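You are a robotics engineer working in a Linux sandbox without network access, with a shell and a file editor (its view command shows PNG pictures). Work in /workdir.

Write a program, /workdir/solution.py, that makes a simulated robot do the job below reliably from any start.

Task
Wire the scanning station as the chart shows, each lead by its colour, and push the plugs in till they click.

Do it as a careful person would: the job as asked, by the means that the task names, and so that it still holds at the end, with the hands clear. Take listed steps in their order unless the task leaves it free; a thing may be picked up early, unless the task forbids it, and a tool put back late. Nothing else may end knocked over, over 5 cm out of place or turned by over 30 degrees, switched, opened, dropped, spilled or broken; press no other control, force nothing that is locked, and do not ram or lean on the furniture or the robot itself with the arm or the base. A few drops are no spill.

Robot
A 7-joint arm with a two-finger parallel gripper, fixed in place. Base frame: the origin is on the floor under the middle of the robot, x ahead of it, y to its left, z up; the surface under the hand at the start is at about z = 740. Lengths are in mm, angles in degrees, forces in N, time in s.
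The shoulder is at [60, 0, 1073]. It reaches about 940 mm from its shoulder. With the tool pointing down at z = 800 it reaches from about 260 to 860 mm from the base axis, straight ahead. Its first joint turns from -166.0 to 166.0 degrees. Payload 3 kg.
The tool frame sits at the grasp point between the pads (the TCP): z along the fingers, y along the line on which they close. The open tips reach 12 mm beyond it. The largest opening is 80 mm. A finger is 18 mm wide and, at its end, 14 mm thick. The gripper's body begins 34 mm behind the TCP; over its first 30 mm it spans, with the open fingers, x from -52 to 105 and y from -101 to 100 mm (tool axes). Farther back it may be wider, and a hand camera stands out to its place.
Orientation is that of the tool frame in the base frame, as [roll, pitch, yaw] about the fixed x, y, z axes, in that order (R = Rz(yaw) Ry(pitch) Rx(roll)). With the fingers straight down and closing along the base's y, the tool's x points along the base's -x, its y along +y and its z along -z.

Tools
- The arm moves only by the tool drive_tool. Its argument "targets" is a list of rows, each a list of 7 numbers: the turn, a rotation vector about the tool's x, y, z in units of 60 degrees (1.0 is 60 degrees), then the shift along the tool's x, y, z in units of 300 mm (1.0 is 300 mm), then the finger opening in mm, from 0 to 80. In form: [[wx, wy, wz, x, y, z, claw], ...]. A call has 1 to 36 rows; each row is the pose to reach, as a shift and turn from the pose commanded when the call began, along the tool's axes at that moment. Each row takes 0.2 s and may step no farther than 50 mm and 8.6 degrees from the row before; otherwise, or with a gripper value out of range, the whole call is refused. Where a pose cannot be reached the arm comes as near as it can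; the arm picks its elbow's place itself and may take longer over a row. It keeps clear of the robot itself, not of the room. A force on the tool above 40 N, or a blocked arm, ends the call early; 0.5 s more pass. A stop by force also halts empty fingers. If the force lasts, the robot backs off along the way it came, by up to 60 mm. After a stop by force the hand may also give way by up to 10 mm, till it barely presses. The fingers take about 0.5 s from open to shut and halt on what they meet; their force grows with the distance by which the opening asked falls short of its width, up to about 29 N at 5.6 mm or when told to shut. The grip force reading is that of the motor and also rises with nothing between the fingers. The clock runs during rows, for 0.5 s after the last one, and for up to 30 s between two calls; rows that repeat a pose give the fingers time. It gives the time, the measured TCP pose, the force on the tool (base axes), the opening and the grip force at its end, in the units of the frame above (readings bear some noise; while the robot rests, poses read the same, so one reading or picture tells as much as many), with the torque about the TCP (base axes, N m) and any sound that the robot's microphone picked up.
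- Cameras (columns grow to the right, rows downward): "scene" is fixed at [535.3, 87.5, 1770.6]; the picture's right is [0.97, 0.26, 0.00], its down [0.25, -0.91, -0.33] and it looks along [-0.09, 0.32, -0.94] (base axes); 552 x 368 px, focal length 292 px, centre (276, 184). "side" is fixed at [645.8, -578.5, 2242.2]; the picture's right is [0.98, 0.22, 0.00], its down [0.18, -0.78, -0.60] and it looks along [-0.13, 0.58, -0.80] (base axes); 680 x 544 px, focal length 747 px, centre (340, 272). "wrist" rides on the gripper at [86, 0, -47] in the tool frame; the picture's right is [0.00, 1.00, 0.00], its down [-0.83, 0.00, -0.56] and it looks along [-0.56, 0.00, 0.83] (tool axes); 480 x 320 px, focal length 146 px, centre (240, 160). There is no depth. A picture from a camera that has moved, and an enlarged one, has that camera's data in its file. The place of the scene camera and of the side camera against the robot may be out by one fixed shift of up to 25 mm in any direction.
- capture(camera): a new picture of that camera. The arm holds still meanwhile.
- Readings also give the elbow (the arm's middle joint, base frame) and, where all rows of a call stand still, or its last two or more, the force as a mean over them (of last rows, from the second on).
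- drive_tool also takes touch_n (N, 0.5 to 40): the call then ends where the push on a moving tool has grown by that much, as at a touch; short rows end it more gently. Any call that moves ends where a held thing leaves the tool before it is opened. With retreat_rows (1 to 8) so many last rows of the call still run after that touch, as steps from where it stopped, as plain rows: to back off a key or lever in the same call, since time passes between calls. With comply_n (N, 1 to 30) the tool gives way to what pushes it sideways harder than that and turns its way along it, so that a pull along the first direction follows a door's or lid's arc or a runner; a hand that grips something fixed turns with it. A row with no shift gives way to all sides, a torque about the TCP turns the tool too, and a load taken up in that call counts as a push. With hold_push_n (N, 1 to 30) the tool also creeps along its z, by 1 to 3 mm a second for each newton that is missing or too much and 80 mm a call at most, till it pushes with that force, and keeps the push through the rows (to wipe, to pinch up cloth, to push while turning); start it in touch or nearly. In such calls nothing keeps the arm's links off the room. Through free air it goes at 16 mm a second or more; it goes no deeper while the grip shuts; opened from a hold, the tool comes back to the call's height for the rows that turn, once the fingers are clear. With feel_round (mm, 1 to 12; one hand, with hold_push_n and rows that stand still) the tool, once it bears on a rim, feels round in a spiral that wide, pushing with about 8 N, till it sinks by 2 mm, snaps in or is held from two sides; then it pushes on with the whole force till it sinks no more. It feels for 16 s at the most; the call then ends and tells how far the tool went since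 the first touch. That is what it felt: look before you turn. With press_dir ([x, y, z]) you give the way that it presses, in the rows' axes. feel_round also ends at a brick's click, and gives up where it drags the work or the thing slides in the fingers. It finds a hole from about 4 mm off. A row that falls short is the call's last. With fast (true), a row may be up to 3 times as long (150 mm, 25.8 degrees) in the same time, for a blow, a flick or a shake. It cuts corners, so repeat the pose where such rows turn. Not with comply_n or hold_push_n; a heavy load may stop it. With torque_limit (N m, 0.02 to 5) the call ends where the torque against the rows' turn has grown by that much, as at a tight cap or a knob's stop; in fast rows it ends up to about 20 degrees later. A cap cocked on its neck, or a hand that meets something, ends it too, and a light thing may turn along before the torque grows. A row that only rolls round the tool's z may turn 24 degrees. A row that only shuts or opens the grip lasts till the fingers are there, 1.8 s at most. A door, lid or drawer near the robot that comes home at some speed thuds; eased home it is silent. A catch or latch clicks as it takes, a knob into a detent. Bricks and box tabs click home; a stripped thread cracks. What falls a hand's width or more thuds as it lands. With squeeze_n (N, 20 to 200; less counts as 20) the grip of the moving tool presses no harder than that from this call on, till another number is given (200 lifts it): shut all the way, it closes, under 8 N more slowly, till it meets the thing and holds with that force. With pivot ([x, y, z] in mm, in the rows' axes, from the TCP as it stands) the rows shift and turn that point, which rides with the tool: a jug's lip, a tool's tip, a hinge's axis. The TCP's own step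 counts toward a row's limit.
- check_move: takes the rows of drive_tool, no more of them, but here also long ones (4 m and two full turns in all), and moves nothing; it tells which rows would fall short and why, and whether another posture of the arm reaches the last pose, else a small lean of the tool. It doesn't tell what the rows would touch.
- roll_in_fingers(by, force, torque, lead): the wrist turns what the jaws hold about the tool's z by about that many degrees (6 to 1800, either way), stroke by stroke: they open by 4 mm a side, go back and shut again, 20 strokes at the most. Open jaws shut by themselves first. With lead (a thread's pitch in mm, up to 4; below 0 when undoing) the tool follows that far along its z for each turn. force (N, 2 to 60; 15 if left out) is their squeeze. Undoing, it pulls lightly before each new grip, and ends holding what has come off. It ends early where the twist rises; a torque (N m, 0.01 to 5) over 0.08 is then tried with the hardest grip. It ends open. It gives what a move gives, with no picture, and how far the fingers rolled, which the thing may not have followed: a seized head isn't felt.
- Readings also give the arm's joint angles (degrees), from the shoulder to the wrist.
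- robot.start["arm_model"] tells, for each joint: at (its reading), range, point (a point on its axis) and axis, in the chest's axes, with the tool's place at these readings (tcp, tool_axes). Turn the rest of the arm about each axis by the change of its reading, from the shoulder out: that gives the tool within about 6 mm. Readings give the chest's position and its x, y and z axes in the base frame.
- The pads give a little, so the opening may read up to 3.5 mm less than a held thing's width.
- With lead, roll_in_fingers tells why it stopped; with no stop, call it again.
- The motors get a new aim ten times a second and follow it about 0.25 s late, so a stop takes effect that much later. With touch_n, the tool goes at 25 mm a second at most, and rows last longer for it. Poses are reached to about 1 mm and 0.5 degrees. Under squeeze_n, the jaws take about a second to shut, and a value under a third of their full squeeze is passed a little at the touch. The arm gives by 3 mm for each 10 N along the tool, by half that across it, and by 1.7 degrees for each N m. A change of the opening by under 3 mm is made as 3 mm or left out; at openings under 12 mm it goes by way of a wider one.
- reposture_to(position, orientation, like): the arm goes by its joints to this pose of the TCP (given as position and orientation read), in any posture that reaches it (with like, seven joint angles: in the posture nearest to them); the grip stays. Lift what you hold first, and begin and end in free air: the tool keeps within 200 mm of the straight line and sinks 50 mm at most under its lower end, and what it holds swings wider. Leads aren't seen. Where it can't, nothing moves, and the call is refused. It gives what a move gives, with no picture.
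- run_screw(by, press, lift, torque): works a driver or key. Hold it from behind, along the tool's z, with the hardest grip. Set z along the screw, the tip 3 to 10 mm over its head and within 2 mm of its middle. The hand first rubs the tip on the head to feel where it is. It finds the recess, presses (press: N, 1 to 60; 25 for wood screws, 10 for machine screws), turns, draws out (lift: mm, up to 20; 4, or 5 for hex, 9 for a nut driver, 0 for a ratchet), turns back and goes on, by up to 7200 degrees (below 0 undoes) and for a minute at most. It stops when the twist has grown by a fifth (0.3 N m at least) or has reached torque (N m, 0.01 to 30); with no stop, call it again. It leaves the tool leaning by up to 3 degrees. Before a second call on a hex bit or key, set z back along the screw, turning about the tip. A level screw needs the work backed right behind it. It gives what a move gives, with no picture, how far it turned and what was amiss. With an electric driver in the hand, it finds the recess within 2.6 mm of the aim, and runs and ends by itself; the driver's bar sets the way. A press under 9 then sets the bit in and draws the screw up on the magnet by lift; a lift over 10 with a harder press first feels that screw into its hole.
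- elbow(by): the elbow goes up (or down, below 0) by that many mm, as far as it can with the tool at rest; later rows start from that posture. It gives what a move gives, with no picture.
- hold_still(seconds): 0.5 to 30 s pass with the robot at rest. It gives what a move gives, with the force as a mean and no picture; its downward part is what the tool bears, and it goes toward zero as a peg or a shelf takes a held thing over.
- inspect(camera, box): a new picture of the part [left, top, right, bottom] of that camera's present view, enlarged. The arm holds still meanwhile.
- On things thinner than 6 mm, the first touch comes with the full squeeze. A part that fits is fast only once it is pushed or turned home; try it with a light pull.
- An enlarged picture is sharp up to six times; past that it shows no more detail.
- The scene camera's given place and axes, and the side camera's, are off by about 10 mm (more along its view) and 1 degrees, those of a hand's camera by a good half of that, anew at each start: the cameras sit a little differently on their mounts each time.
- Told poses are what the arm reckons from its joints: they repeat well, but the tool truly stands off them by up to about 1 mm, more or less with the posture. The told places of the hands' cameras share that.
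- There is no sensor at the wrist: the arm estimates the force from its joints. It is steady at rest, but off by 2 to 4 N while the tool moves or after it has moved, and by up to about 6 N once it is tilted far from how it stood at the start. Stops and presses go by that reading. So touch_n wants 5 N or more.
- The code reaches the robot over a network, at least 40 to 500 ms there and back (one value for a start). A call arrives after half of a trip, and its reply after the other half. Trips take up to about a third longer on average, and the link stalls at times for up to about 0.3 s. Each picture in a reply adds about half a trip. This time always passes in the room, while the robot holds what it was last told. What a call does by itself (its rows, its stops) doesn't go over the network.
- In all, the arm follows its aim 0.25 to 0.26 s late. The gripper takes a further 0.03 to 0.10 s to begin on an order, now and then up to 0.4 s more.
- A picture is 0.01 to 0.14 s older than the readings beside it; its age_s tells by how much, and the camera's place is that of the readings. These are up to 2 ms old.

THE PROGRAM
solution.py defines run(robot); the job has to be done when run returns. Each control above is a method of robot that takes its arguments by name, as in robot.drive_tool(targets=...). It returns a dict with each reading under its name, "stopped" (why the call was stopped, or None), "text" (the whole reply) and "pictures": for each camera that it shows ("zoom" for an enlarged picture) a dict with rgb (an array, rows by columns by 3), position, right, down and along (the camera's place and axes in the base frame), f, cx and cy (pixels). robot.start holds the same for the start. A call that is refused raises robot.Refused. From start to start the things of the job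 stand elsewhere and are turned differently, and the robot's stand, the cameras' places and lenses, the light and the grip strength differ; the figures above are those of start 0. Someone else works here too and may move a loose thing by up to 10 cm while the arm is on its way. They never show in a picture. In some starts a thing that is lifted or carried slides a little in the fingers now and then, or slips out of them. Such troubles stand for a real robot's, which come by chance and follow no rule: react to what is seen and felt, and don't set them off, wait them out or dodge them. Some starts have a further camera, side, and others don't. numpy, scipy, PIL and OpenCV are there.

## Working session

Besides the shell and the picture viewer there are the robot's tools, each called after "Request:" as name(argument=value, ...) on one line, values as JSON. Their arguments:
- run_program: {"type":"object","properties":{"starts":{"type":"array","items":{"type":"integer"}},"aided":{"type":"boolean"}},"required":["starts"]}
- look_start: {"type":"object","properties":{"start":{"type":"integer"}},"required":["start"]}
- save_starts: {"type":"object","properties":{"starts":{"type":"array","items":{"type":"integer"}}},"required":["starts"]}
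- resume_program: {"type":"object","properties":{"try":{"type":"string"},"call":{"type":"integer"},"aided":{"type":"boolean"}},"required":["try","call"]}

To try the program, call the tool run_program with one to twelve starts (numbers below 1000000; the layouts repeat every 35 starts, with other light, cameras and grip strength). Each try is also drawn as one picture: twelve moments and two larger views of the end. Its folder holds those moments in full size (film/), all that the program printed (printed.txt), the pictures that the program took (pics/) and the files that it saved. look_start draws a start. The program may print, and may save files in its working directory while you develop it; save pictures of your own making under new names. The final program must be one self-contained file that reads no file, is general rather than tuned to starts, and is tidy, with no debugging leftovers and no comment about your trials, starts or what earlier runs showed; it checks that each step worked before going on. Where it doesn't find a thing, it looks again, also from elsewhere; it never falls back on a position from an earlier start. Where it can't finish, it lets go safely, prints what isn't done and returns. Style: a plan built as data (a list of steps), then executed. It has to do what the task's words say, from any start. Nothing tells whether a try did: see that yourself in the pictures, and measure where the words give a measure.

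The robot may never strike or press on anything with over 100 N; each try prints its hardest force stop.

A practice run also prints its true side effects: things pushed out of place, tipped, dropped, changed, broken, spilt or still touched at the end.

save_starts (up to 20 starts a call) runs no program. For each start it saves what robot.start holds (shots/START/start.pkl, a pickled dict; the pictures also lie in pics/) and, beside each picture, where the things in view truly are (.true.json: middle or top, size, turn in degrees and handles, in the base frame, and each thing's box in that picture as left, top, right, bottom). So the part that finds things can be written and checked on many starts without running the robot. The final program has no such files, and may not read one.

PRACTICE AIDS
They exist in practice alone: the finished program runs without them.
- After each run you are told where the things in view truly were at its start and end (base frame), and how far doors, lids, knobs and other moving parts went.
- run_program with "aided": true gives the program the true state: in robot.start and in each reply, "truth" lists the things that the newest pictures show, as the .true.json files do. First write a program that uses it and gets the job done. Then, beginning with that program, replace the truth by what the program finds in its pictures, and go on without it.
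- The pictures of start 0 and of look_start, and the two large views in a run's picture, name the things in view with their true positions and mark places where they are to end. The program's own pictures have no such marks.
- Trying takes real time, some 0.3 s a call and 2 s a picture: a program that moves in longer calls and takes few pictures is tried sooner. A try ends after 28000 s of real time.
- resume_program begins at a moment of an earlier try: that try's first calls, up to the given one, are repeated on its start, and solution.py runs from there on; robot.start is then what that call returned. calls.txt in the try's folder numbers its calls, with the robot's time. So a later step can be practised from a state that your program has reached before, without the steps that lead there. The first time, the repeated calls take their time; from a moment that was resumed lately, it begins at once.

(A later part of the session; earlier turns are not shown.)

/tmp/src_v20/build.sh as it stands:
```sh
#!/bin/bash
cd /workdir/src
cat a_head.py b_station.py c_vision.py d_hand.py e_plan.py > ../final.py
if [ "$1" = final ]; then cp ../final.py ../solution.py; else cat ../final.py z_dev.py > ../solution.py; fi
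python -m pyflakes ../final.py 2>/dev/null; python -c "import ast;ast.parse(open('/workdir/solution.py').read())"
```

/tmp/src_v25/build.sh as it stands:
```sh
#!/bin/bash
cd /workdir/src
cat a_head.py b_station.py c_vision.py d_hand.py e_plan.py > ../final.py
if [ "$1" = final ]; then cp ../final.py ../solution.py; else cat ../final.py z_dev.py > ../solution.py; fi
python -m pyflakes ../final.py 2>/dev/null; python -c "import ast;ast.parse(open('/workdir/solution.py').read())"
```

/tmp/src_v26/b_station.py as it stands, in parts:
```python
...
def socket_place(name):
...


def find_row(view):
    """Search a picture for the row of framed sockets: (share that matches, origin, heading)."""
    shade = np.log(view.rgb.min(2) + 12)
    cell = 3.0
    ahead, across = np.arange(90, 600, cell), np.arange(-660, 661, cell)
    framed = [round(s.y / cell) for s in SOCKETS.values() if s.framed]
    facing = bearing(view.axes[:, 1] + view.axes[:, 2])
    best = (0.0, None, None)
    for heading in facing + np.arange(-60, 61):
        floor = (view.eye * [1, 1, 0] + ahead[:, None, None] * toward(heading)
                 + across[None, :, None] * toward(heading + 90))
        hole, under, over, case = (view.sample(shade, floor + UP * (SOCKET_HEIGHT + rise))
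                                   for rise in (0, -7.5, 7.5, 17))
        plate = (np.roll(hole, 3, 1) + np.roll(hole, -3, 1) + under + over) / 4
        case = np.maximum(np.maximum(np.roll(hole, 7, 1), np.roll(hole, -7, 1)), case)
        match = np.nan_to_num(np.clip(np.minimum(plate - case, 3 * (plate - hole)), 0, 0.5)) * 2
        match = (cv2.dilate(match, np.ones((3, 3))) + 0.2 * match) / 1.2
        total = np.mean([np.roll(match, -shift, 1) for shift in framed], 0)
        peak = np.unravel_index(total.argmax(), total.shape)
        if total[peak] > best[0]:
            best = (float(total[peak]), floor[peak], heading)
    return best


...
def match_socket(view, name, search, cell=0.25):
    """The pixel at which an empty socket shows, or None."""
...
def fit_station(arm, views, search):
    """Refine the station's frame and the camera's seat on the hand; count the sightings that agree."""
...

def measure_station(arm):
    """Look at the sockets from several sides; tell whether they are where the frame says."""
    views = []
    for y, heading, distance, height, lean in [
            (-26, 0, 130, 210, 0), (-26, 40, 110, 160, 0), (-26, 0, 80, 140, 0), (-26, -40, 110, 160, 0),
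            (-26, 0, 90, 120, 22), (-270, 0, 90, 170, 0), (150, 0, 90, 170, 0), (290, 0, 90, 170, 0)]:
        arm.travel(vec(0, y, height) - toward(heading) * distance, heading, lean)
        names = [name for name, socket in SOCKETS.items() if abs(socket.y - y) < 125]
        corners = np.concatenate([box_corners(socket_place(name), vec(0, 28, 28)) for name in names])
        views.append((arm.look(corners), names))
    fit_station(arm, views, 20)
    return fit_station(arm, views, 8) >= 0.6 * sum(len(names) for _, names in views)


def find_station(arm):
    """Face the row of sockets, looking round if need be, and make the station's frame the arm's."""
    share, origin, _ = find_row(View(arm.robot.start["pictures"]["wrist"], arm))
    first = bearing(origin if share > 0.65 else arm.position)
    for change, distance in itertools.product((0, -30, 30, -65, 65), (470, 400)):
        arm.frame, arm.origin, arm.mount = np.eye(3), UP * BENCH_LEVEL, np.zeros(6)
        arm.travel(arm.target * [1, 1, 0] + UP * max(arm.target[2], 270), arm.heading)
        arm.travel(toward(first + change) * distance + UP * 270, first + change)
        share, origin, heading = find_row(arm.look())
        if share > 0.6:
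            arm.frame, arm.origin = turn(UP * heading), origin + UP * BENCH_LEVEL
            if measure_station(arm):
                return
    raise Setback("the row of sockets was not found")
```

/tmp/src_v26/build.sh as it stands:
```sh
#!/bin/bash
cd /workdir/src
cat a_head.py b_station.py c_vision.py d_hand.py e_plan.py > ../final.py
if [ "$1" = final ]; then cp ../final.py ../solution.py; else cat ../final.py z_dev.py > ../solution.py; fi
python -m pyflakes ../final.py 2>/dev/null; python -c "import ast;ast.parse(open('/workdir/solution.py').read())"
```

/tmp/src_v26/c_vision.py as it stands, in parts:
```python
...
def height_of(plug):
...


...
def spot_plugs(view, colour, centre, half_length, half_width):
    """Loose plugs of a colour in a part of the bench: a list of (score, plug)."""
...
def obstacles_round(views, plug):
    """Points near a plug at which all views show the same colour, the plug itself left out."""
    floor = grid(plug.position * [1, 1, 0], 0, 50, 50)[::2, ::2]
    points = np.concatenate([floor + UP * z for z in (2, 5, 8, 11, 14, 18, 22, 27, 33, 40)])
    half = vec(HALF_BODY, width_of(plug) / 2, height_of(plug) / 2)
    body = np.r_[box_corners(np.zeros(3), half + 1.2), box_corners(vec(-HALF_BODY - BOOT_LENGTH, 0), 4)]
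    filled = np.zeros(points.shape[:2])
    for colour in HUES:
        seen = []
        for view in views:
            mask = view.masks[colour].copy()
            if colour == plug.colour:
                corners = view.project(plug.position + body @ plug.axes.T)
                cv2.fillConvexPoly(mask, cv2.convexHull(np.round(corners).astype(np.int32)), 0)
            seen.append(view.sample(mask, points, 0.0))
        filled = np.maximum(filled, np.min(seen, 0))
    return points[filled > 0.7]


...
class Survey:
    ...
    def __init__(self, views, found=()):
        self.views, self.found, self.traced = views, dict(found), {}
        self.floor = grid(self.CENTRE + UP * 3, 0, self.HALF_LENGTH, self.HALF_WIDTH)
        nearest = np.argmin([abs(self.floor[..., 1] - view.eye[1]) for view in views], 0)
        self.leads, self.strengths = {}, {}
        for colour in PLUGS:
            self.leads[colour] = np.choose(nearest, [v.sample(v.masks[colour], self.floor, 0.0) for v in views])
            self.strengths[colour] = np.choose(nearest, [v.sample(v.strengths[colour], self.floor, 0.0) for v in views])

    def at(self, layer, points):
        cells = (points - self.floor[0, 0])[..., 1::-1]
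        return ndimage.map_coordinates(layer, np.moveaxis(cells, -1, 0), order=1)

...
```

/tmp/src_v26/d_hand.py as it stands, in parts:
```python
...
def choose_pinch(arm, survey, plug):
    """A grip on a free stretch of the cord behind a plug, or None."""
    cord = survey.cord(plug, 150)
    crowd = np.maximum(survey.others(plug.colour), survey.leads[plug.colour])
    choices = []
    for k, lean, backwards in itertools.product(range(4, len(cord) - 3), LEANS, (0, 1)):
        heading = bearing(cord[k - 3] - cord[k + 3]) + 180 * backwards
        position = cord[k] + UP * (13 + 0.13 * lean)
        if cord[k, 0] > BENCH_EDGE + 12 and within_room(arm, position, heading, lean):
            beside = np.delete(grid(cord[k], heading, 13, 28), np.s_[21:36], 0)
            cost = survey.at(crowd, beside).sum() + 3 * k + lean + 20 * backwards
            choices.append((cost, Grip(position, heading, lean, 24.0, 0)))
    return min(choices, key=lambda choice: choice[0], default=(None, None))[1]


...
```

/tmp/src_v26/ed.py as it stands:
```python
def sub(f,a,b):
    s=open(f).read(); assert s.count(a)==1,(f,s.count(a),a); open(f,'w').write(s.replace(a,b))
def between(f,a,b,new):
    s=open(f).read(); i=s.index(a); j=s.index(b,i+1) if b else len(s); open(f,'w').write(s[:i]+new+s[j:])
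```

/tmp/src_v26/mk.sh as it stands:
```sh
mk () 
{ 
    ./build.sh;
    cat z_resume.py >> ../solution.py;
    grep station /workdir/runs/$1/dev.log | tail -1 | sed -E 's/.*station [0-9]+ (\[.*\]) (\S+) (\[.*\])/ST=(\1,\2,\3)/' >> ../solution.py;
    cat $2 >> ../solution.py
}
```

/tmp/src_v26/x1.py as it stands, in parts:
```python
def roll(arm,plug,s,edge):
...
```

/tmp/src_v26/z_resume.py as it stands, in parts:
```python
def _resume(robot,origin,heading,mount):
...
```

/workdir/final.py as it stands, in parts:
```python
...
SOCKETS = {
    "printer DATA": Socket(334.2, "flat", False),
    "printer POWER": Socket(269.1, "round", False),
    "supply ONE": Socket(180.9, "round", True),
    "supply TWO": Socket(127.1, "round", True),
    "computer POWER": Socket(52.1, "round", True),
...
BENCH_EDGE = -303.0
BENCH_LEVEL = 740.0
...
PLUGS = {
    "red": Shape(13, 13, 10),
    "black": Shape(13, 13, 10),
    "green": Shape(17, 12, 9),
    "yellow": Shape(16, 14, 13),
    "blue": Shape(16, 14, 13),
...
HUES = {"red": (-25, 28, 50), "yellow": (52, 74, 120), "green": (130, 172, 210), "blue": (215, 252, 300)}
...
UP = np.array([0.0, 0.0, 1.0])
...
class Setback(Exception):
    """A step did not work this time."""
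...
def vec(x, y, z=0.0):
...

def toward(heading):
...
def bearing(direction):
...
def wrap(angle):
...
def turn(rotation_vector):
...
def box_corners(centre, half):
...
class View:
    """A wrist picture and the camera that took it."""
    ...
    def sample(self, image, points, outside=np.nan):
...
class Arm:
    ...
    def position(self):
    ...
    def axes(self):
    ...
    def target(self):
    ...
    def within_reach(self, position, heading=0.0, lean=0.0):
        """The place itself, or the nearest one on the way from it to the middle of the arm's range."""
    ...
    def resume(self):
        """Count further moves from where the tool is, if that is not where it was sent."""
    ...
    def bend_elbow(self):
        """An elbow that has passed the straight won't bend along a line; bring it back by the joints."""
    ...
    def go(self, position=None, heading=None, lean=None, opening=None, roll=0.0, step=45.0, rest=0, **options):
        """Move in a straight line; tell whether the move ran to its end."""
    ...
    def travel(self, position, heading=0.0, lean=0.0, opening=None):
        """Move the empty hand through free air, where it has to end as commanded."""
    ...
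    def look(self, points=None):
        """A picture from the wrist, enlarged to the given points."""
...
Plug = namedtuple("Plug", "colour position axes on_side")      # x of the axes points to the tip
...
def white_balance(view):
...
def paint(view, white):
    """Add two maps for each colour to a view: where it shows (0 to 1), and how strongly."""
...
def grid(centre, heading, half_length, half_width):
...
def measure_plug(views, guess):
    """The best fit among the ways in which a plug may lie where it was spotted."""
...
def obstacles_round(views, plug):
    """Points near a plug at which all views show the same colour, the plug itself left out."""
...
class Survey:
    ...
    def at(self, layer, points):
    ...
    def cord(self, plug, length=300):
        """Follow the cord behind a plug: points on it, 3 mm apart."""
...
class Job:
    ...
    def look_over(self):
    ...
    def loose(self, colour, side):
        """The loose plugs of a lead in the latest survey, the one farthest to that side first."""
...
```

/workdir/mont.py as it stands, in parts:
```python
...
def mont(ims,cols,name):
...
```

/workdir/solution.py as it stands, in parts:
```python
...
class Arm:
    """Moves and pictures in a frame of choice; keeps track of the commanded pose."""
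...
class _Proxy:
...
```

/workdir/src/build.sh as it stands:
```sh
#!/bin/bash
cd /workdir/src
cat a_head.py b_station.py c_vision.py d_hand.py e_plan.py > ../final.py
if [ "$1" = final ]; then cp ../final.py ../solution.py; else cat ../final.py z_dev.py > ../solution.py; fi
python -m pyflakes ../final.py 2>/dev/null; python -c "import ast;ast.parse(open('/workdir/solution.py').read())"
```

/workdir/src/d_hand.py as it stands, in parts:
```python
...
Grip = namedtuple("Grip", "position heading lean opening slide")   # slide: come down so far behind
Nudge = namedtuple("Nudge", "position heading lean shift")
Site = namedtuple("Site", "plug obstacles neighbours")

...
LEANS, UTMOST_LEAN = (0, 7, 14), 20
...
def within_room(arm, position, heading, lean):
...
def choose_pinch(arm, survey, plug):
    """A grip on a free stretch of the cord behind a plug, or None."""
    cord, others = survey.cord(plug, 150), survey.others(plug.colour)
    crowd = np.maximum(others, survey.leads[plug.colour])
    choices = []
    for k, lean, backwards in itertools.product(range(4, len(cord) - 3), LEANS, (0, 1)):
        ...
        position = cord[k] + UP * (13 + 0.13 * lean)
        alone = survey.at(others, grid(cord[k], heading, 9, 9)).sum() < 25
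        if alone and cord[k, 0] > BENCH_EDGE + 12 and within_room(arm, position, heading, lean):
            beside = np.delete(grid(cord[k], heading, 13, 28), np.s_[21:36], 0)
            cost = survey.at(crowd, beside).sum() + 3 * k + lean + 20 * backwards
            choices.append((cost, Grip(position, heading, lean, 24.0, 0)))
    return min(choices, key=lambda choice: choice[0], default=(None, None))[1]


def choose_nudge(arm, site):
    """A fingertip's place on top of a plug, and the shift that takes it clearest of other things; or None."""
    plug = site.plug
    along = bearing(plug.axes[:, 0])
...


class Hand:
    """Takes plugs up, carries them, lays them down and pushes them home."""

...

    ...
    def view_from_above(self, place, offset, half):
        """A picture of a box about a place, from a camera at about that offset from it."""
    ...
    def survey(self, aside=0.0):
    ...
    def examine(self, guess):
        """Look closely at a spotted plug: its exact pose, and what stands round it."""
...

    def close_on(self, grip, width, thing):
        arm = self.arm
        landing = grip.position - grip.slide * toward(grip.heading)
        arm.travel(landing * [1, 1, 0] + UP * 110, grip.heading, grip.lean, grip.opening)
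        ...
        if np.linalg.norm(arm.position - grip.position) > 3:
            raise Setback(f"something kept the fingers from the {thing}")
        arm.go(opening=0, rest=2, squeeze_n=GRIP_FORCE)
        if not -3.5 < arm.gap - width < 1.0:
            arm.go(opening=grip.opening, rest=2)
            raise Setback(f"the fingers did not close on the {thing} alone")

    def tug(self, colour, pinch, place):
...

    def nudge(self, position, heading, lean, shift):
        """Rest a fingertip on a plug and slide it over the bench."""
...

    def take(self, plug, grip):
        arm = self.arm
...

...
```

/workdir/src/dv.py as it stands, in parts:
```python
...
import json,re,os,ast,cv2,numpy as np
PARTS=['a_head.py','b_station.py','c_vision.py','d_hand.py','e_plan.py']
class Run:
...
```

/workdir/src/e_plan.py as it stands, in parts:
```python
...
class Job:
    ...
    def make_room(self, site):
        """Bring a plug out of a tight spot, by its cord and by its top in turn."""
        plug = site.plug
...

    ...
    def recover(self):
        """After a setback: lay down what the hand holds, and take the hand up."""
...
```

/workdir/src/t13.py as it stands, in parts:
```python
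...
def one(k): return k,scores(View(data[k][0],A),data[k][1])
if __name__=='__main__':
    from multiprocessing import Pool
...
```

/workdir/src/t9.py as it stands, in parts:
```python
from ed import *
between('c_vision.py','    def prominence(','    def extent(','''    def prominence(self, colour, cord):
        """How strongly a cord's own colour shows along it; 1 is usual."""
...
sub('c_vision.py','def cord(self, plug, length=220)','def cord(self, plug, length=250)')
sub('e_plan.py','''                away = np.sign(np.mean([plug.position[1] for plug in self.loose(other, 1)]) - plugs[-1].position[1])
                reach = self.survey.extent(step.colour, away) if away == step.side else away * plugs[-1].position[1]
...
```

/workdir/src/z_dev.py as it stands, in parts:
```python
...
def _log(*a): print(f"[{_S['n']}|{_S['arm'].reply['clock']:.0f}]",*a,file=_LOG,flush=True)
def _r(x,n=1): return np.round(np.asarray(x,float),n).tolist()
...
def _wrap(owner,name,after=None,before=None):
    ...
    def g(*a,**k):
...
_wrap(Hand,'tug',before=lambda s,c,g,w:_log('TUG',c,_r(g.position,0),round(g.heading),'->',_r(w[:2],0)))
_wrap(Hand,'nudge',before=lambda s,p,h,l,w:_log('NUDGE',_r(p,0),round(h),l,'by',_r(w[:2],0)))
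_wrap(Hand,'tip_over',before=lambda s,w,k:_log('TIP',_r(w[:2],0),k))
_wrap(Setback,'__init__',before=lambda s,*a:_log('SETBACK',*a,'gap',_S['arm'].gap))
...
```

```bash
cd /workdir; for f in runs/0[23]*/dev.log; do grep "\] station" $f | sed -n 2p | awk '{print $3}'; done | sort -n | uniq -c | tr '\n' ';'; python - <<'E'
from final import *
print(sum(sum(abs(s.y-y)<125 for s in SOCKETS.values()) for y in (-26,)*5+(-270,150,290)))
E
grep -n -A9 "\[185|315\] seen" runs/037_start222/dev.log | cut -c1-190; sed -n '184,193p' runs/037_start222/calls.txt; python - <<'E'
import glob,cv2,numpy as np
from mont import mont
fs=[f for f in sorted(glob.glob('runs/037_start222/pics/*zoom*.png')) if 183<=int(f.split('/')[-1].split('_')[0])<=225]
print([f[-12:] for f in fs]); fs=[fs[i] for i in (0,1,-3,-1)] if len(fs)>4 else fs
sv=[f for f in sorted(glob.glob('runs/037_start222/sv*.jpg')) if 170<=int(f[-8:-4])<=205]; print(sv)
ims=[cv2.resize(cv2.imread(f)[:,:,::-1],(360,240)) for f in fs[:1]]+[cv2.imread(f)[40:280,600:960,::-1].copy() for f in (sv[0],sv[-1])]
mont(ims,3,'v/s.png')
E
```

```text
      1 22;      1 24;      4 25;      2 26;      9 28;     61 29;29
43:[185|315] seen q=0.93 yellow [-143.5, -167.0, 6.8] hd=5 pitch=0.6 roll=0.6 side=0  TRUE [-143.7, -167.3, 4.8] hd=5 tilt=90
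44-[185|315] grip skew=0 lean=0 open=30 slide=0 z=14.5
45-[190|322]   stop: stopped in row 2: the force on the tool passed its limit at 94 N (the readings are from af [-2.5, -0.8, 5.7] 0.0 [-141.2, -168.1, 24.6]
46-[190|323]   closed 0.0 0.0
47-[191|324] SETBACK the fingers did not close on the yellow plug alone gap 29.9
48-[201|341] pair black yellow [[(250, 1), (316, 1)], [(163, 0), (225, 1)], [], [(81, 1), (140, 0)]]
49-[201|341] UNHOOK black yellow
50-[207|347] seen q=0.92 yellow [-128.6, -160.8, 7.2] hd=2 pitch=0.1 roll=0.6 side=0  TRUE [-128.2, -161.7, 4.8] hd=2 tilt=90
51-[207|347] grip skew=0 lean=0 open=26 slide=0 z=14.5
52-[212|356]   closed 15.1 39.9
184 314.6 s drive_tool
185 314.8 s inspect
186 316.7 s drive_tool
187 317.8 s drive_tool
188 319.6 s drive_tool
189 321.8 s drive_tool
190 322.9 s drive_tool
191 324.2 s drive_tool
192 325.2 s drive_tool
193 326.5 s drive_tool
['184_zoom.png', '186_zoom.png', '188_zoom.png', '205_zoom.png', '207_zoom.png', '209_zoom.png', '212_zoom.png', '214_zoom.png', '216_zoom.png', '218_zoom.png']
['runs/037_start222/sv0177.jpg', 'runs/037_start222/sv0179.jpg', 'runs/037_start222/sv0199.jpg', 'runs/037_start222/sv0201.jpg']
```

View /workdir/v/s.png

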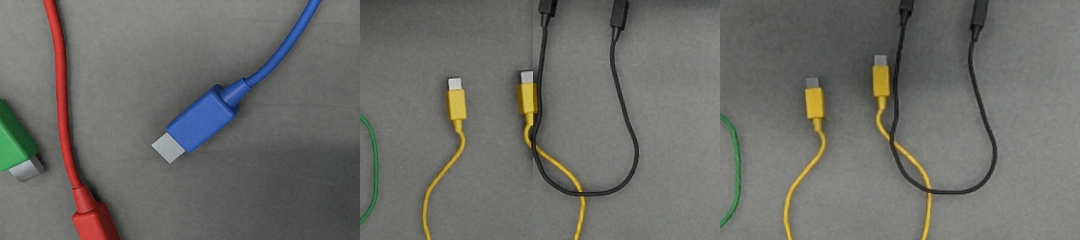

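```bash
cd /workdir/src; cat > t14.py <<'E'
import sys,glob,json,re,numpy as np,cv2
sys.path.insert(0,'/workdir'); from final import *; import final
from mont import mont
d='/workdir/runs/037_start222'
m=re.findall(r'station (\d+) (\[.*?\]) (\S+) (\[.*?\])',open(d+'/dev.log').read())[-1]
class A: origin=np.array(eval(m[1])); frame=turn(UP*float(m[2])); mount=np.array(eval(m[3]))
def load(p):
    j=json.load(open(p[:-3]+'json')); j={a:np.array(b) if isinstance(b,list) else b for a,b in j.items()}; j['rgb']=cv2.imread(p)[:,:,::-1]; return View(j,A)
P=vec(-143.5,-167,6.8); fs=sorted(glob.glob(d+'/pics/*zoom.png'))
V=[load(f) for f in fs if 190<int(f.split('/')[-1].split('_')[0])<260]
i=[k for k,v in enumerate(V) if np.linalg.norm(v.eye-P*[1,1,0]-vec(15,0,230))<12][0]
V=V[i-2:i+1][::-1]; white=white_balance(V[0]); V=[paint(v,white) for v in V]
q,plug=measure_plug(V,Plug('yellow',P,turn(UP*5),False)); print(q,plug.position)
O=obstacles_round(V,plug); L=(O-plug.position*[1,1,0])@plug.axes
near=(abs(L[:,0]+2)<11)&(abs(L[:,1])<30); print(len(O),near.sum(),np.unique(O[near][:,2],return_counts=True))
mont([cv2.resize(v.rgb.astype(np.uint8),(330,220)) for v in V]+[cv2.resize(np.dstack([v.masks['black']*255]*3).astype(np.uint8),(330,220)) for v in V],3,'/workdir/v/s.png')
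E
python t14.py
```

```text
0.9331583902802373 [-143.48675049 -167.02871728    6.77939361]
37 0 (array([], dtype=float64), array([], dtype=int64))
```

View /workdir/v/s.png

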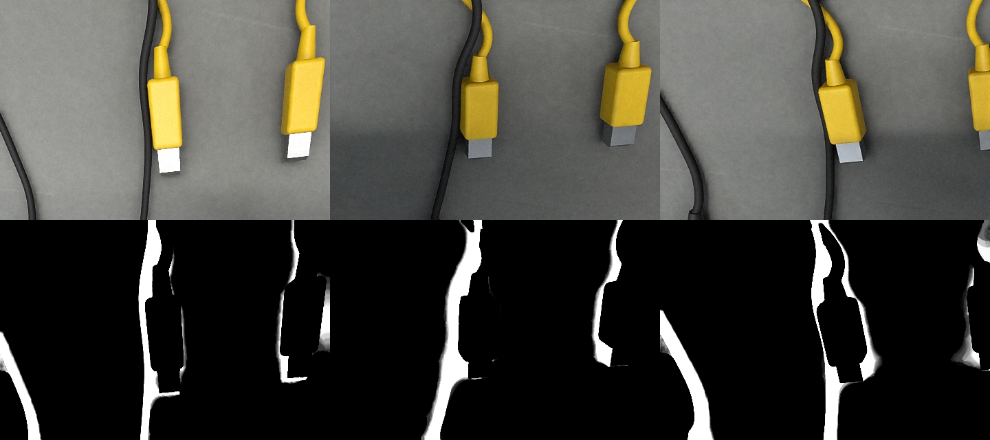

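```bash
cd /workdir/src; cat > t15.py <<'E'
import sys,glob,json,re,numpy as np,cv2,pickle
sys.path.insert(0,'/workdir'); from final import *
cv2.setNumThreads(1)
def one(d):
    log=open(d+'/dev.log').read(); m=re.findall(r'station (\d+) (\[.*?\]) (\S+) (\[.*?\])',log)
    if not m: return []
    m=m[-1]
    class A: origin=np.array(eval(m[1])); frame=turn(UP*float(m[2])); mount=np.array(eval(m[3]))
    fs=sorted(glob.glob(d+'/pics/*zoom.json'),key=lambda f:int(f.split('/')[-1].split('_')[0]))
    J=[{a:np.array(b) if isinstance(b,list) else b for a,b in json.load(open(f)).items()} for f in fs]
    E=np.array([A.frame.T@(j['position']-A.origin) for j in J]); out=[]; k0=0
    for call,c,P,hd in re.findall(r'\[(\d+)\|\d+\] seen q=\S+ (\w+) (\[.*?\]) hd=(\S+)',log):
        P=np.array(eval(P)); ks=[k for k in range(max(k0,2),len(E)) if abs(E[k,1]-P[1])<9 and abs(E[k,2]-230)<4 and abs(abs(E[k-1,1]-E[k-2,1])-140)<8 and abs(E[k-1,1]-P[1]+70)<10]
        if not ks or c=='black': continue
        k=ks[0]; k0=k+1
        V=[View(dict(J[i],rgb=cv2.imread(fs[i][:-4]+'png')[:,:,::-1]),A) for i in (k,k-1,k-2)]
        w=white_balance(V[0]); V=[paint(v,w) for v in V]
        floor=grid(P*[1,1,0],float(hd),10,29)[::2,::2]; pts=np.concatenate([floor+UP*z for z in (2,5,8,11)])
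        B=np.min([v.sample(v.masks['black'],pts,0.) for v in V],0)>.7
        out.append((d[-12:],int(call),c,int(B.sum()),int(B[30:].sum()),V[0].sample(V[0].rgb,grid(P,0,40,40),0.).astype(np.uint8)))
    return out
if __name__=='__main__':
    from multiprocessing import Pool
    with Pool(2) as Q: R=sum(Q.map(one,sorted(glob.glob('/workdir/runs/033*'))+sorted(glob.glob('/workdir/runs/037_start2[02][256]'))+['/workdir/runs/037_start189']),[])
    pickle.dump(R,open('/tmp/blk.pk','wb'))
    n=np.array([r[3] for r in R]); print(len(R),np.histogram(n,[0,1,4,9,15,30,60,999])[0])
    S=sorted([r for r in R if r[3]>3],key=lambda r:-r[3]); from mont import mont
    ims=[]
    for r in S[:30]:
        im=cv2.resize(r[5],(120,120)).copy(); cv2.putText(im,f'{r[3]} {r[4]}',(2,12),0,.45,(255,0,255),1); ims.append(im)
    mont(ims,10,'/workdir/v/s.png')
E
time python t15.py
```

```text
202 [154   4   8  10  12   8   6]
real	0m24.342s
user	0m43.563s
sys	0m0.597s
```

View /workdir/v/s.png

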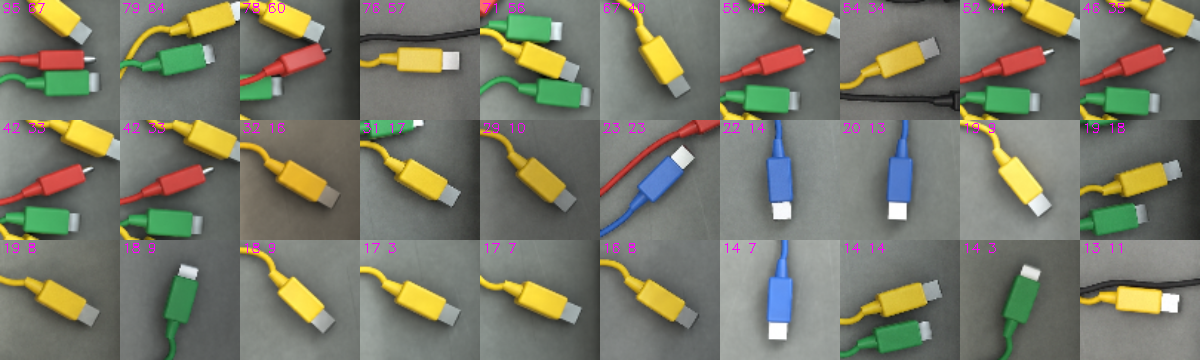

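```bash
cd /workdir/src; python - <<'E'
s=open('t15.py').read()
s=s.replace("""        B=np.min([v.sample(v.masks['black'],pts,0.) for v in V],0)>.7
        out.append((d[-12:],int(call),c,int(B.sum()),int(B[30:].sum()),""","""        N=[int((np.min([v.sample(v.masks['black']*(v.strengths['black']-np.median(v.strengths['black'])>t),pts,0.) for v in V],0)>.7).sum()) for t in (.4,.5,.6,.7)]
        out.append((d[-12:],int(call),c,N[0],N[1:],""")
s=s.replace("f'{r[3]} {r[4]}'","' '.join(map(str,[r[3],*r[4]]))").replace("r[3]>3","r[3]>1").replace("S[:30]","S[:20]")
open('t15.py','w').write(s)
E
python t15.py
```

```text
202 [171   6   8   5   6   3   3]
```

View /workdir/v/s.png

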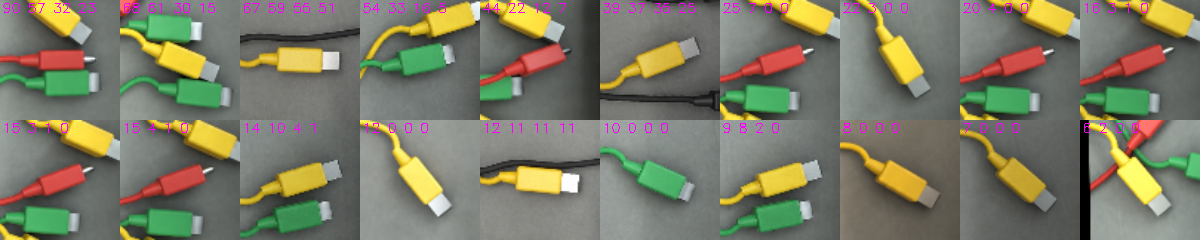

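```bash
cd /workdir/src; python - <<'E'
from ed import *
sub('c_vision.py','''    for colour in HUES:
        seen = []
        for view in views:
            mask = view.masks[colour].copy()
''','''    for colour in PLUGS:
        seen = []
        for view in views:
            mask = view.masks[colour].copy()
            if colour == "black":       # a cord is darker than a shadow
                mask *= view.strengths[colour] > np.median(view.strengths[colour]) + 0.65
''')
sub('b_station.py','''        total = np.mean([np.roll(match''','''        between = np.minimum(np.roll(match, 8, 1), np.roll(match, -8, 1))      # an edge matches all along
        match = np.maximum(match - between, 0)
        total = np.mean([np.roll(match''')
between('b_station.py','def measure_station(arm):',None,'''def measure_station(arm):
    """Look at the sockets from several sides; tell whether they are where the frame says."""
    views = []
    for y, heading, distance, height, lean in [
            (-26, 0, 130, 210, 0), (-26, 40, 110, 160, 0), (-26, 0, 80, 140, 0), (-26, -40, 110, 160, 0),
            (-26, 0, 90, 120, 22), (-270, 0, 90, 170, 0), (150, 0, 90, 170, 0), (290, 0, 90, 170, 0)]:
        arm.travel(arm.within_reach(vec(0, y, height) - toward(heading) * distance, heading, lean), heading, lean)
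        names = [name for name, socket in SOCKETS.items() if abs(socket.y - y) < 125]
        corners = np.concatenate([box_corners(socket_place(name), vec(0, 28, 28)) for name in names])
        views.append((arm.look(corners), names))
        if len(views) == 2 and all(match_socket(view, name, 20) is None for view, names in views for name in names):
            return False
    fit_station(arm, views, 20)
    return fit_station(arm, views, 8) >= 0.65 * sum(len(names) for _, names in views)


def face_row(arm, facing, distance):
    """Look one way, and turn to whatever shows of the row: (share that matches, origin, heading)."""
    arm.frame, arm.origin, arm.mount = np.eye(3), UP * BENCH_LEVEL, np.zeros(6)
    arm.travel(arm.target * [1, 1, 0] + UP * max(arm.target[2], 270), arm.heading)
    for _ in range(3):
        arm.travel(toward(facing) * distance + UP * 270, facing)
        share, origin, heading = find_row(arm.look())
        if not 0.3 < share < 0.85 or abs(wrap(bearing(origin) - facing)) < 8:
            break
        facing = bearing(origin)
    return share, origin, heading


def find_station(arm):
    """Find the row of sockets, looking round if need be, and make the station's frame the arm's."""
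    share, origin, _ = find_row(View(arm.robot.start["pictures"]["wrist"], arm))
    first = bearing(origin if share > 0.3 else arm.position)
    for change, distance, needed in [(change, distance, needed) for needed in (0.75, 0.55)
                                     for change in (0, -35, 35) for distance in (470, 400, 540)]:
        try:
            share, origin, heading = face_row(arm, first + change, distance)
            if share > needed:
                arm.frame, arm.origin = turn(UP * heading), origin + UP * BENCH_LEVEL
                if measure_station(arm):
                    return
        except Setback as setback:
            print(f"Looking again: {setback}.")
            arm.bend_elbow()
    raise Setback("the row of sockets was not found")

''')
sub('b_station.py','''    for change, distance, needed in [(change, distance, needed) for needed in (0.75, 0.55)
                                     for change in (0, -35, 35) for distance in (470, 400, 540)]:
''','''    for needed, change, distance in itertools.product((0.75, 0.55), (0, -35, 35), (470, 400, 540)):
''')
E
cat > x10.py <<'E'

def run(robot):
    arm,job=_resume(robot,*ST); hand=job.hand
    job.look_over()
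    P={c:job.loose(c,s)[0] for c,s in (('green',1),('yellow',-1),('red',-1))}
    for c in P: P[c]=hand.examine(P[c]).plug
    for mode in ('hold4','pos1','pos2'):
      for way in (-90,90,-135,45):
        for c,sg in (('green',-1),('yellow',1),('red',-1)):
            p=P[c]; al=bearing(p.axes[:,0]); w=way*sg if abs(way)==90 else way
            pos=p.position+7*toward(al+math.copysign(90,w))+UP*(height_of(p)/2+12); shift=30*toward(al+w)
            arm.travel(pos*[1,1,0]+UP*110,al,0,opening=0); arm.travel(pos+UP*25,al,0)
            if mode=='hold4':
                arm.go(pos+UP*2,step=5,touch_n=9); arm.go(rest=5,hold_push_n=5); arm.resume(); f=arm.reply['wrist_force'][2]; z=arm.position[2]
                arm.go(arm.target+shift,step=3,hold_push_n=5,touch_n=12)
            else:
                arm.go(pos-UP*(1.5 if mode=='pos1' else 3),step=2.5,touch_n=12); f=arm.reply['wrist_force'][2]; z=arm.position[2]
                arm.go(arm.target+shift,step=3,touch_n=12)
            st=(arm.reply['stopped'] or '')[11:70]
            arm.resume(); arm.go(arm.target+UP*40,step=10)
            v=hand.view_from_above(p.position+shift/2,vec(0,0,230),vec(55,55,10))
            F=spot_plugs(v,c,p.position+shift/2,35,35)
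            if not F: _log('RES',mode,way,c,'lost'); continue
            q=measure_plug([v],min((e[1] for e in F),key=lambda e:np.linalg.norm(e.position-p.position-shift/2)))[1]
            q.position[2]=height_of(q)/2+.7
            _log('RES',mode,way,c,f'f={f:.1f} dz={z-pos[2]:.1f} moved={(q.position-p.position)@shift/30:.0f} side={int(q.on_side)}',st); P[c]=q
E
. mk.sh; mk 034_start193 x10.py
```

```text
(no output)
```

Request:
resume_program(try="034_start193", call=144, aided=true)

```text
start 193: the program ran to its end; ended at 766 s after 325 calls; force stops 3, the hardest at 40 N; side effects: none; picture: runs/038_start193/film.png
truly, at the start (base frame, mm): red lead middle [209.0, 490.0, 743.0]; red plug middle [286.0, 583.0, 746.0], turned -57.0 degrees; red plug middle [325.0, 522.0, 746.0], turned -57.0 degrees; black lead middle [622.0, 168.0, 744.0]; black plug middle [692.0, 266.0, 746.0], turned -49.0 degrees; black plug middle [729.0, 218.0, 746.0], turned -50.0 degrees; green lead middle [362.0, 385.0, 743.0]; green plug middle [430.0, 485.0, 746.0], turned -51.0 degrees; green plug middle [475.0, 429.0, 746.0], turned -51.0 degrees; yellow lead middle [523.0, 213.0, 743.0]; yellow plug middle [541.0, 335.0, 747.0], turned -25.0 degrees; yellow plug middle [606.0, 304.0, 747.0], turned -25.0 degrees; blue lead middle [79.0, 709.0, 743.0]; blue plug middle [186.0, 768.0, 747.0], turned -78.0 degrees; blue plug middle [201.0, 698.0, 747.0], turned -78.0 degrees
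truly, at the end (base frame, mm): red lead middle [210.0, 442.0, 742.0]; red plug middle [257.0, 551.0, 746.0], turned -46.0 degrees; red plug middle [321.0, 500.0, 746.0], turned -45.0 degrees; black lead middle [621.0, 169.0, 743.0]; black plug middle [691.0, 266.0, 746.0], turned -52.0 degrees; black plug middle [729.0, 218.0, 746.0], turned -50.0 degrees; green lead middle [364.0, 385.0, 743.0]; green plug middle [437.0, 481.0, 746.0], turned -54.0 degrees; green plug middle [475.0, 429.0, 746.0], turned -51.0 degrees; yellow lead middle [453.0, 243.0, 743.0]; yellow plug middle [420.0, 368.0, 748.0], turned 4.0 degrees; yellow plug middle [477.0, 352.0, 747.0], turned 5.0 degrees; blue lead middle [213.0, 466.0, 744.0]; blue plug middle [238.0, 557.0, 747.0], turned -41.0 degrees; blue plug middle [297.0, 576.0, 747.0], turned -27.0 degrees
```

```bash
cd /workdir; grep RES runs/038_start193/dev.log | cut -d' ' -f3- | cut -c1-120
```

```text
hold4 -90 green f=3.4 dz=-0.2 moved=8 side=0 
hold4 -90 yellow f=3.3 dz=-0.4 moved=7 side=0 
hold4 -90 red f=5.4 dz=-0.7 moved=9 side=0 
hold4 90 green f=4.6 dz=-1.3 moved=14 side=0 
hold4 90 yellow f=4.4 dz=-1.2 moved=11 side=1 
hold4 90 red f=5.0 dz=-1.2 moved=9 side=0 
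hold4 -135 green f=4.7 dz=-1.3 moved=17 side=0 
hold4 -135 yellow f=2.2 dz=-2.0 moved=7 side=0 row 9: the force on the tool changed by as much as was aske
hold4 -135 red f=4.0 dz=-1.2 moved=8 side=0 row 8: the force on the tool passed its limit at 40 N (the 
hold4 45 green f=3.4 dz=-0.8 moved=12 side=0 
hold4 45 yellow f=4.5 dz=-1.1 moved=12 side=1 
hold4 45 red f=3.1 dz=-0.9 moved=4 side=0 row 6: the force on the tool passed its limit at 40 N (the 
pos1 -90 green f=2.6 dz=-0.9 moved=10 side=0 
pos1 -90 yellow f=2.4 dz=-2.1 moved=0 side=0 
pos1 -90 red f=2.3 dz=-1.1 moved=9 side=0 
pos1 90 green f=1.9 dz=-1.4 moved=0 side=0 
pos1 90 yellow f=3.5 dz=-1.2 moved=2 side=0 
pos1 90 red f=2.7 dz=-0.6 moved=0 side=0 
pos1 -135 green f=2.5 dz=-1.0 moved=3 side=0 
pos1 -135 yellow f=4.2 dz=-1.2 moved=15 side=0 
pos1 -135 red f=3.5 dz=-1.3 moved=8 side=0 
pos1 45 green f=4.0 dz=-1.0 moved=5 side=0 row 5: the force on the tool changed by as much as was aske
pos1 45 yellow f=3.0 dz=-0.9 moved=1 side=0 
pos1 45 red f=3.1 dz=-1.1 moved=0 side=0 
pos2 -90 green f=5.1 dz=-1.0 moved=17 side=0 
pos2 -90 yellow f=5.4 dz=-1.3 moved=6 side=0 row 5: the force on the tool changed by as much as was aske
pos2 -90 red f=5.9 dz=-1.4 moved=6 side=0 row 5: the force on the tool changed by as much as was aske
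pos2 90 green f=8.4 dz=-1.2 moved=12 side=0 row 9: the force on the tool changed by as much as was aske
pos2 90 yellow f=5.2 dz=-1.2 moved=18 side=0 
pos2 90 red f=6.3 dz=-1.1 moved=4 side=0 row 5: the force on the tool passed its limit at 40 N (the 
pos2 -135 green f=5.3 dz=-1.1 moved=19 side=0 
pos2 -135 yellow f=3.3 dz=-1.2 moved=1 side=0 
pos2 -135 red f=6.1 dz=-1.3 moved=20 side=0 
pos2 45 green f=6.9 dz=-1.2 moved=8 side=0 row 6: the force on the tool changed by as much as was aske
pos2 45 yellow f=3.2 dz=-1.1 moved=1 side=0 
pos2 45 red f=6.9 dz=-1.3 moved=3 side=0 row 4: the force on the tool changed by as much as was aske
```

```bash
cd /workdir/src; python - <<'E'
from ed import *
sub('d_hand.py','Nudge = namedtuple("Nudge", "position heading lean shift")\n','')
sub('d_hand.py','''        alone = survey.at(others, grid(cord[k], heading, 9, 9)).sum() < 25
        if alone and cord[k, 0] >''','''        if cord[k, 0] >''')
sub('d_hand.py','''            cost = survey.at(crowd, beside).sum() + 3 * k + lean + 20 * backwards
''','''            between = grid(cord[k], heading, 9, 7)
            cost = survey.at(crowd, beside).sum() + 3 * survey.at(others, between).sum() + 3 * k + lean + 20 * backwards
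''')
between('d_hand.py','def choose_nudge','class Hand:','''def choose_shove(arm, site, stroke=48):
    """A stroke of the shut fingers that pushes a plug back by its tip, past its neighbours; or None."""
    plug = site.plug
    along = bearing(plug.axes[:, 0])
    choices = []
    for side, lean, way in itertools.product((-8, 8), LEANS, (1, -1)):
        heading = along + 180 * (way < 0)
        landing = plug.position * [1, 1, 0] + turn(UP * along) @ vec(43, side, 17.5 + 0.13 * lean)
        end = landing - stroke * toward(along)
        u, v, _ = ((site.neighbours - landing) @ turn(UP * along)).T
        met = (abs(v) < 16) & (u > -stroke - 10)
        if (np.sum(met & (abs(u) < 12)) < 8 and end[0] > BENCH_EDGE + 65
                and all(within_room(arm, place, heading, lean) for place in (landing, end))):
            choices.append((met.sum() + lean - 10 * way, Grip(end, heading, lean, 0.0, -way * stroke)))
    return min(choices, key=lambda choice: choice[0], default=(None, None))[1]


''')
between('d_hand.py','    def nudge(self','    def take(self','''    def shove(self, colour, stroke):
        self.approach(stroke, f"{colour} plug")
        self.arm.go(self.arm.target + UP * 40, step=10, touch_n=11)

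''')
sub('d_hand.py','''    def close_on(self, grip, width, thing):
        arm = self.arm
''','''    def approach(self, grip, thing):
        arm = self.arm
''')
sub('d_hand.py','''            raise Setback(f"something kept the fingers from the {thing}")
''','''            raise Setback(f"something kept the fingers from the {thing}")

    def close_on(self, grip, width, thing):
        arm = self.arm
        self.approach(grip, thing)
''')
between('e_plan.py','        """Bring a plug out of a tight spot, by its cord','            slack =','''        """Bring a plug out of a tight spot, by its cord and by its tip in turn."""
        plug = site.plug
        pinch, stroke = choose_pinch(self.arm, self.survey, plug), choose_shove(self.arm, site)
        if stroke is not None and (pinch is None or self.failures % 2):
            self.hand.shove(plug.colour, stroke)
        elif pinch is not None:
''')
between('z_dev.py',"_wrap(Hand,'nudge'","_wrap(Hand,'tip_over'","""_wrap(Hand,'shove',before=lambda s,c,g:_log('SHOVE',c,_r(g.position,0),round(g.heading),g.lean,g.slide))
""")
E
cat > x9.py <<'E'

def run(robot):
    arm,job=_resume(robot,*ST)
    job.look_over()
    for c in ('blue','red','green','yellow','black','blue','yellow'):
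        site=job.hand.examine(job.loose(c,1)[0]); g=choose_shove(arm,site)
        if g is None: _log('SHOVE none',c); continue
        try: job.hand.shove(c,g)
        except Setback: job.recover()
        job.current=False; job.look_over()
E
. mk.sh; mk 034_start193 x9.py
```

```text
(no output)
```

Request:
resume_program(try="034_start193", call=144, aided=true)

```text
start 193: the program ran to its end; ended at 458 s after 127 calls; force stops 0; side effects: none; picture: runs/039_start193/film.png
truly, at the start (base frame, mm): red lead middle [209.0, 490.0, 743.0]; red plug middle [286.0, 583.0, 746.0], turned -57.0 degrees; red plug middle [325.0, 522.0, 746.0], turned -57.0 degrees; black lead middle [622.0, 168.0, 744.0]; black plug middle [692.0, 266.0, 746.0], turned -49.0 degrees; black plug middle [729.0, 218.0, 746.0], turned -50.0 degrees; green lead middle [362.0, 385.0, 743.0]; green plug middle [430.0, 485.0, 746.0], turned -51.0 degrees; green plug middle [475.0, 429.0, 746.0], turned -51.0 degrees; yellow lead middle [523.0, 213.0, 743.0]; yellow plug middle [541.0, 335.0, 747.0], turned -25.0 degrees; yellow plug middle [606.0, 304.0, 747.0], turned -25.0 degrees; blue lead middle [79.0, 709.0, 743.0]; blue plug middle [186.0, 768.0, 747.0], turned -78.0 degrees; blue plug middle [201.0, 698.0, 747.0], turned -78.0 degrees
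truly, at the end (base frame, mm): red lead middle [205.0, 438.0, 742.0]; red plug middle [228.0, 531.0, 746.0], turned -47.0 degrees; red plug middle [325.0, 521.0, 746.0], turned -47.0 degrees; black lead middle [621.0, 169.0, 743.0]; black plug middle [691.0, 266.0, 746.0], turned -52.0 degrees; black plug middle [729.0, 218.0, 746.0], turned -50.0 degrees; green lead middle [350.0, 346.0, 743.0]; green plug middle [406.0, 463.0, 746.0], turned -54.0 degrees; green plug middle [467.0, 373.0, 746.0], turned -42.0 degrees; yellow lead middle [449.0, 206.0, 742.0]; yellow plug middle [419.0, 292.0, 747.0], turned -9.0 degrees; yellow plug middle [485.0, 351.0, 747.0], turned -5.0 degrees; blue lead middle [207.0, 452.0, 743.0]; blue plug middle [167.0, 555.0, 747.0], turned -13.0 degrees; blue plug middle [322.0, 562.0, 747.0], turned -43.0 degrees
```

```bash
cd /workdir; grep -v seen runs/039_start193/dev.log | cut -c1-150; python - <<'E'
import cv2,glob,numpy as np
from mont import mont
fs=sorted(glob.glob('runs/039_start193/sv*.jpg'))
ims=[]
for f in fs[:6]:
    im=cv2.imread(f)[:330,280:860,::-1].copy()
    im=cv2.resize(im,None,fx=.65,fy=.65,interpolation=cv2.INTER_AREA)
    cv2.putText(im,f[-8:-4],(3,14),0,.5,(255,0,255),1); ims.append(im)
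mont(ims,3,'v/s.png')
E
```

```text
[13|267] SHOVE blue [-169.0, 232.0, 18.0] 4 0 -48
[32|299] SHOVE red [-157.0, 199.0, 18.0] -1 0 -48
[51|329] SHOVE green [-82.0, 31.0, 19.0] -6 14 -48
[70|361] SHOVE yellow [-165.0, -47.0, 18.0] 49 0 -48
[89|394] SHOVE none black
[95|403] SHOVE blue [-186.0, 243.0, 17.0] 18 0 -48
[114|435] SHOVE yellow [-190.0, -78.0, 17.0] 41 0 -48
```

View /workdir/v/s.png

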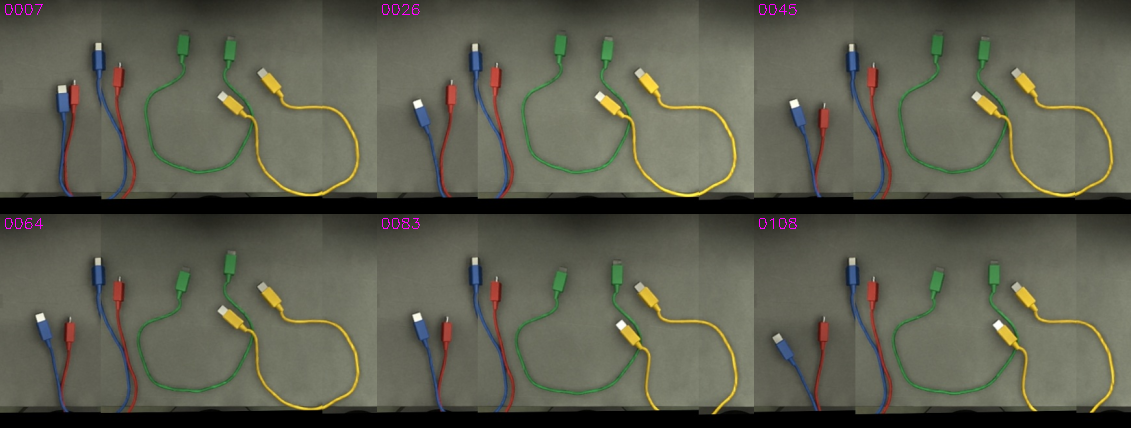

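```bash
cd /workdir/src; ./build.sh; cat >> ../solution.py <<'E'

def run(robot):
    arm=Arm(_Proxy(robot)); find_station(arm)
E
rm -rf /tmp/src_v27; cp -r /workdir/src /tmp/src_v27
```

```text
(no output)
```

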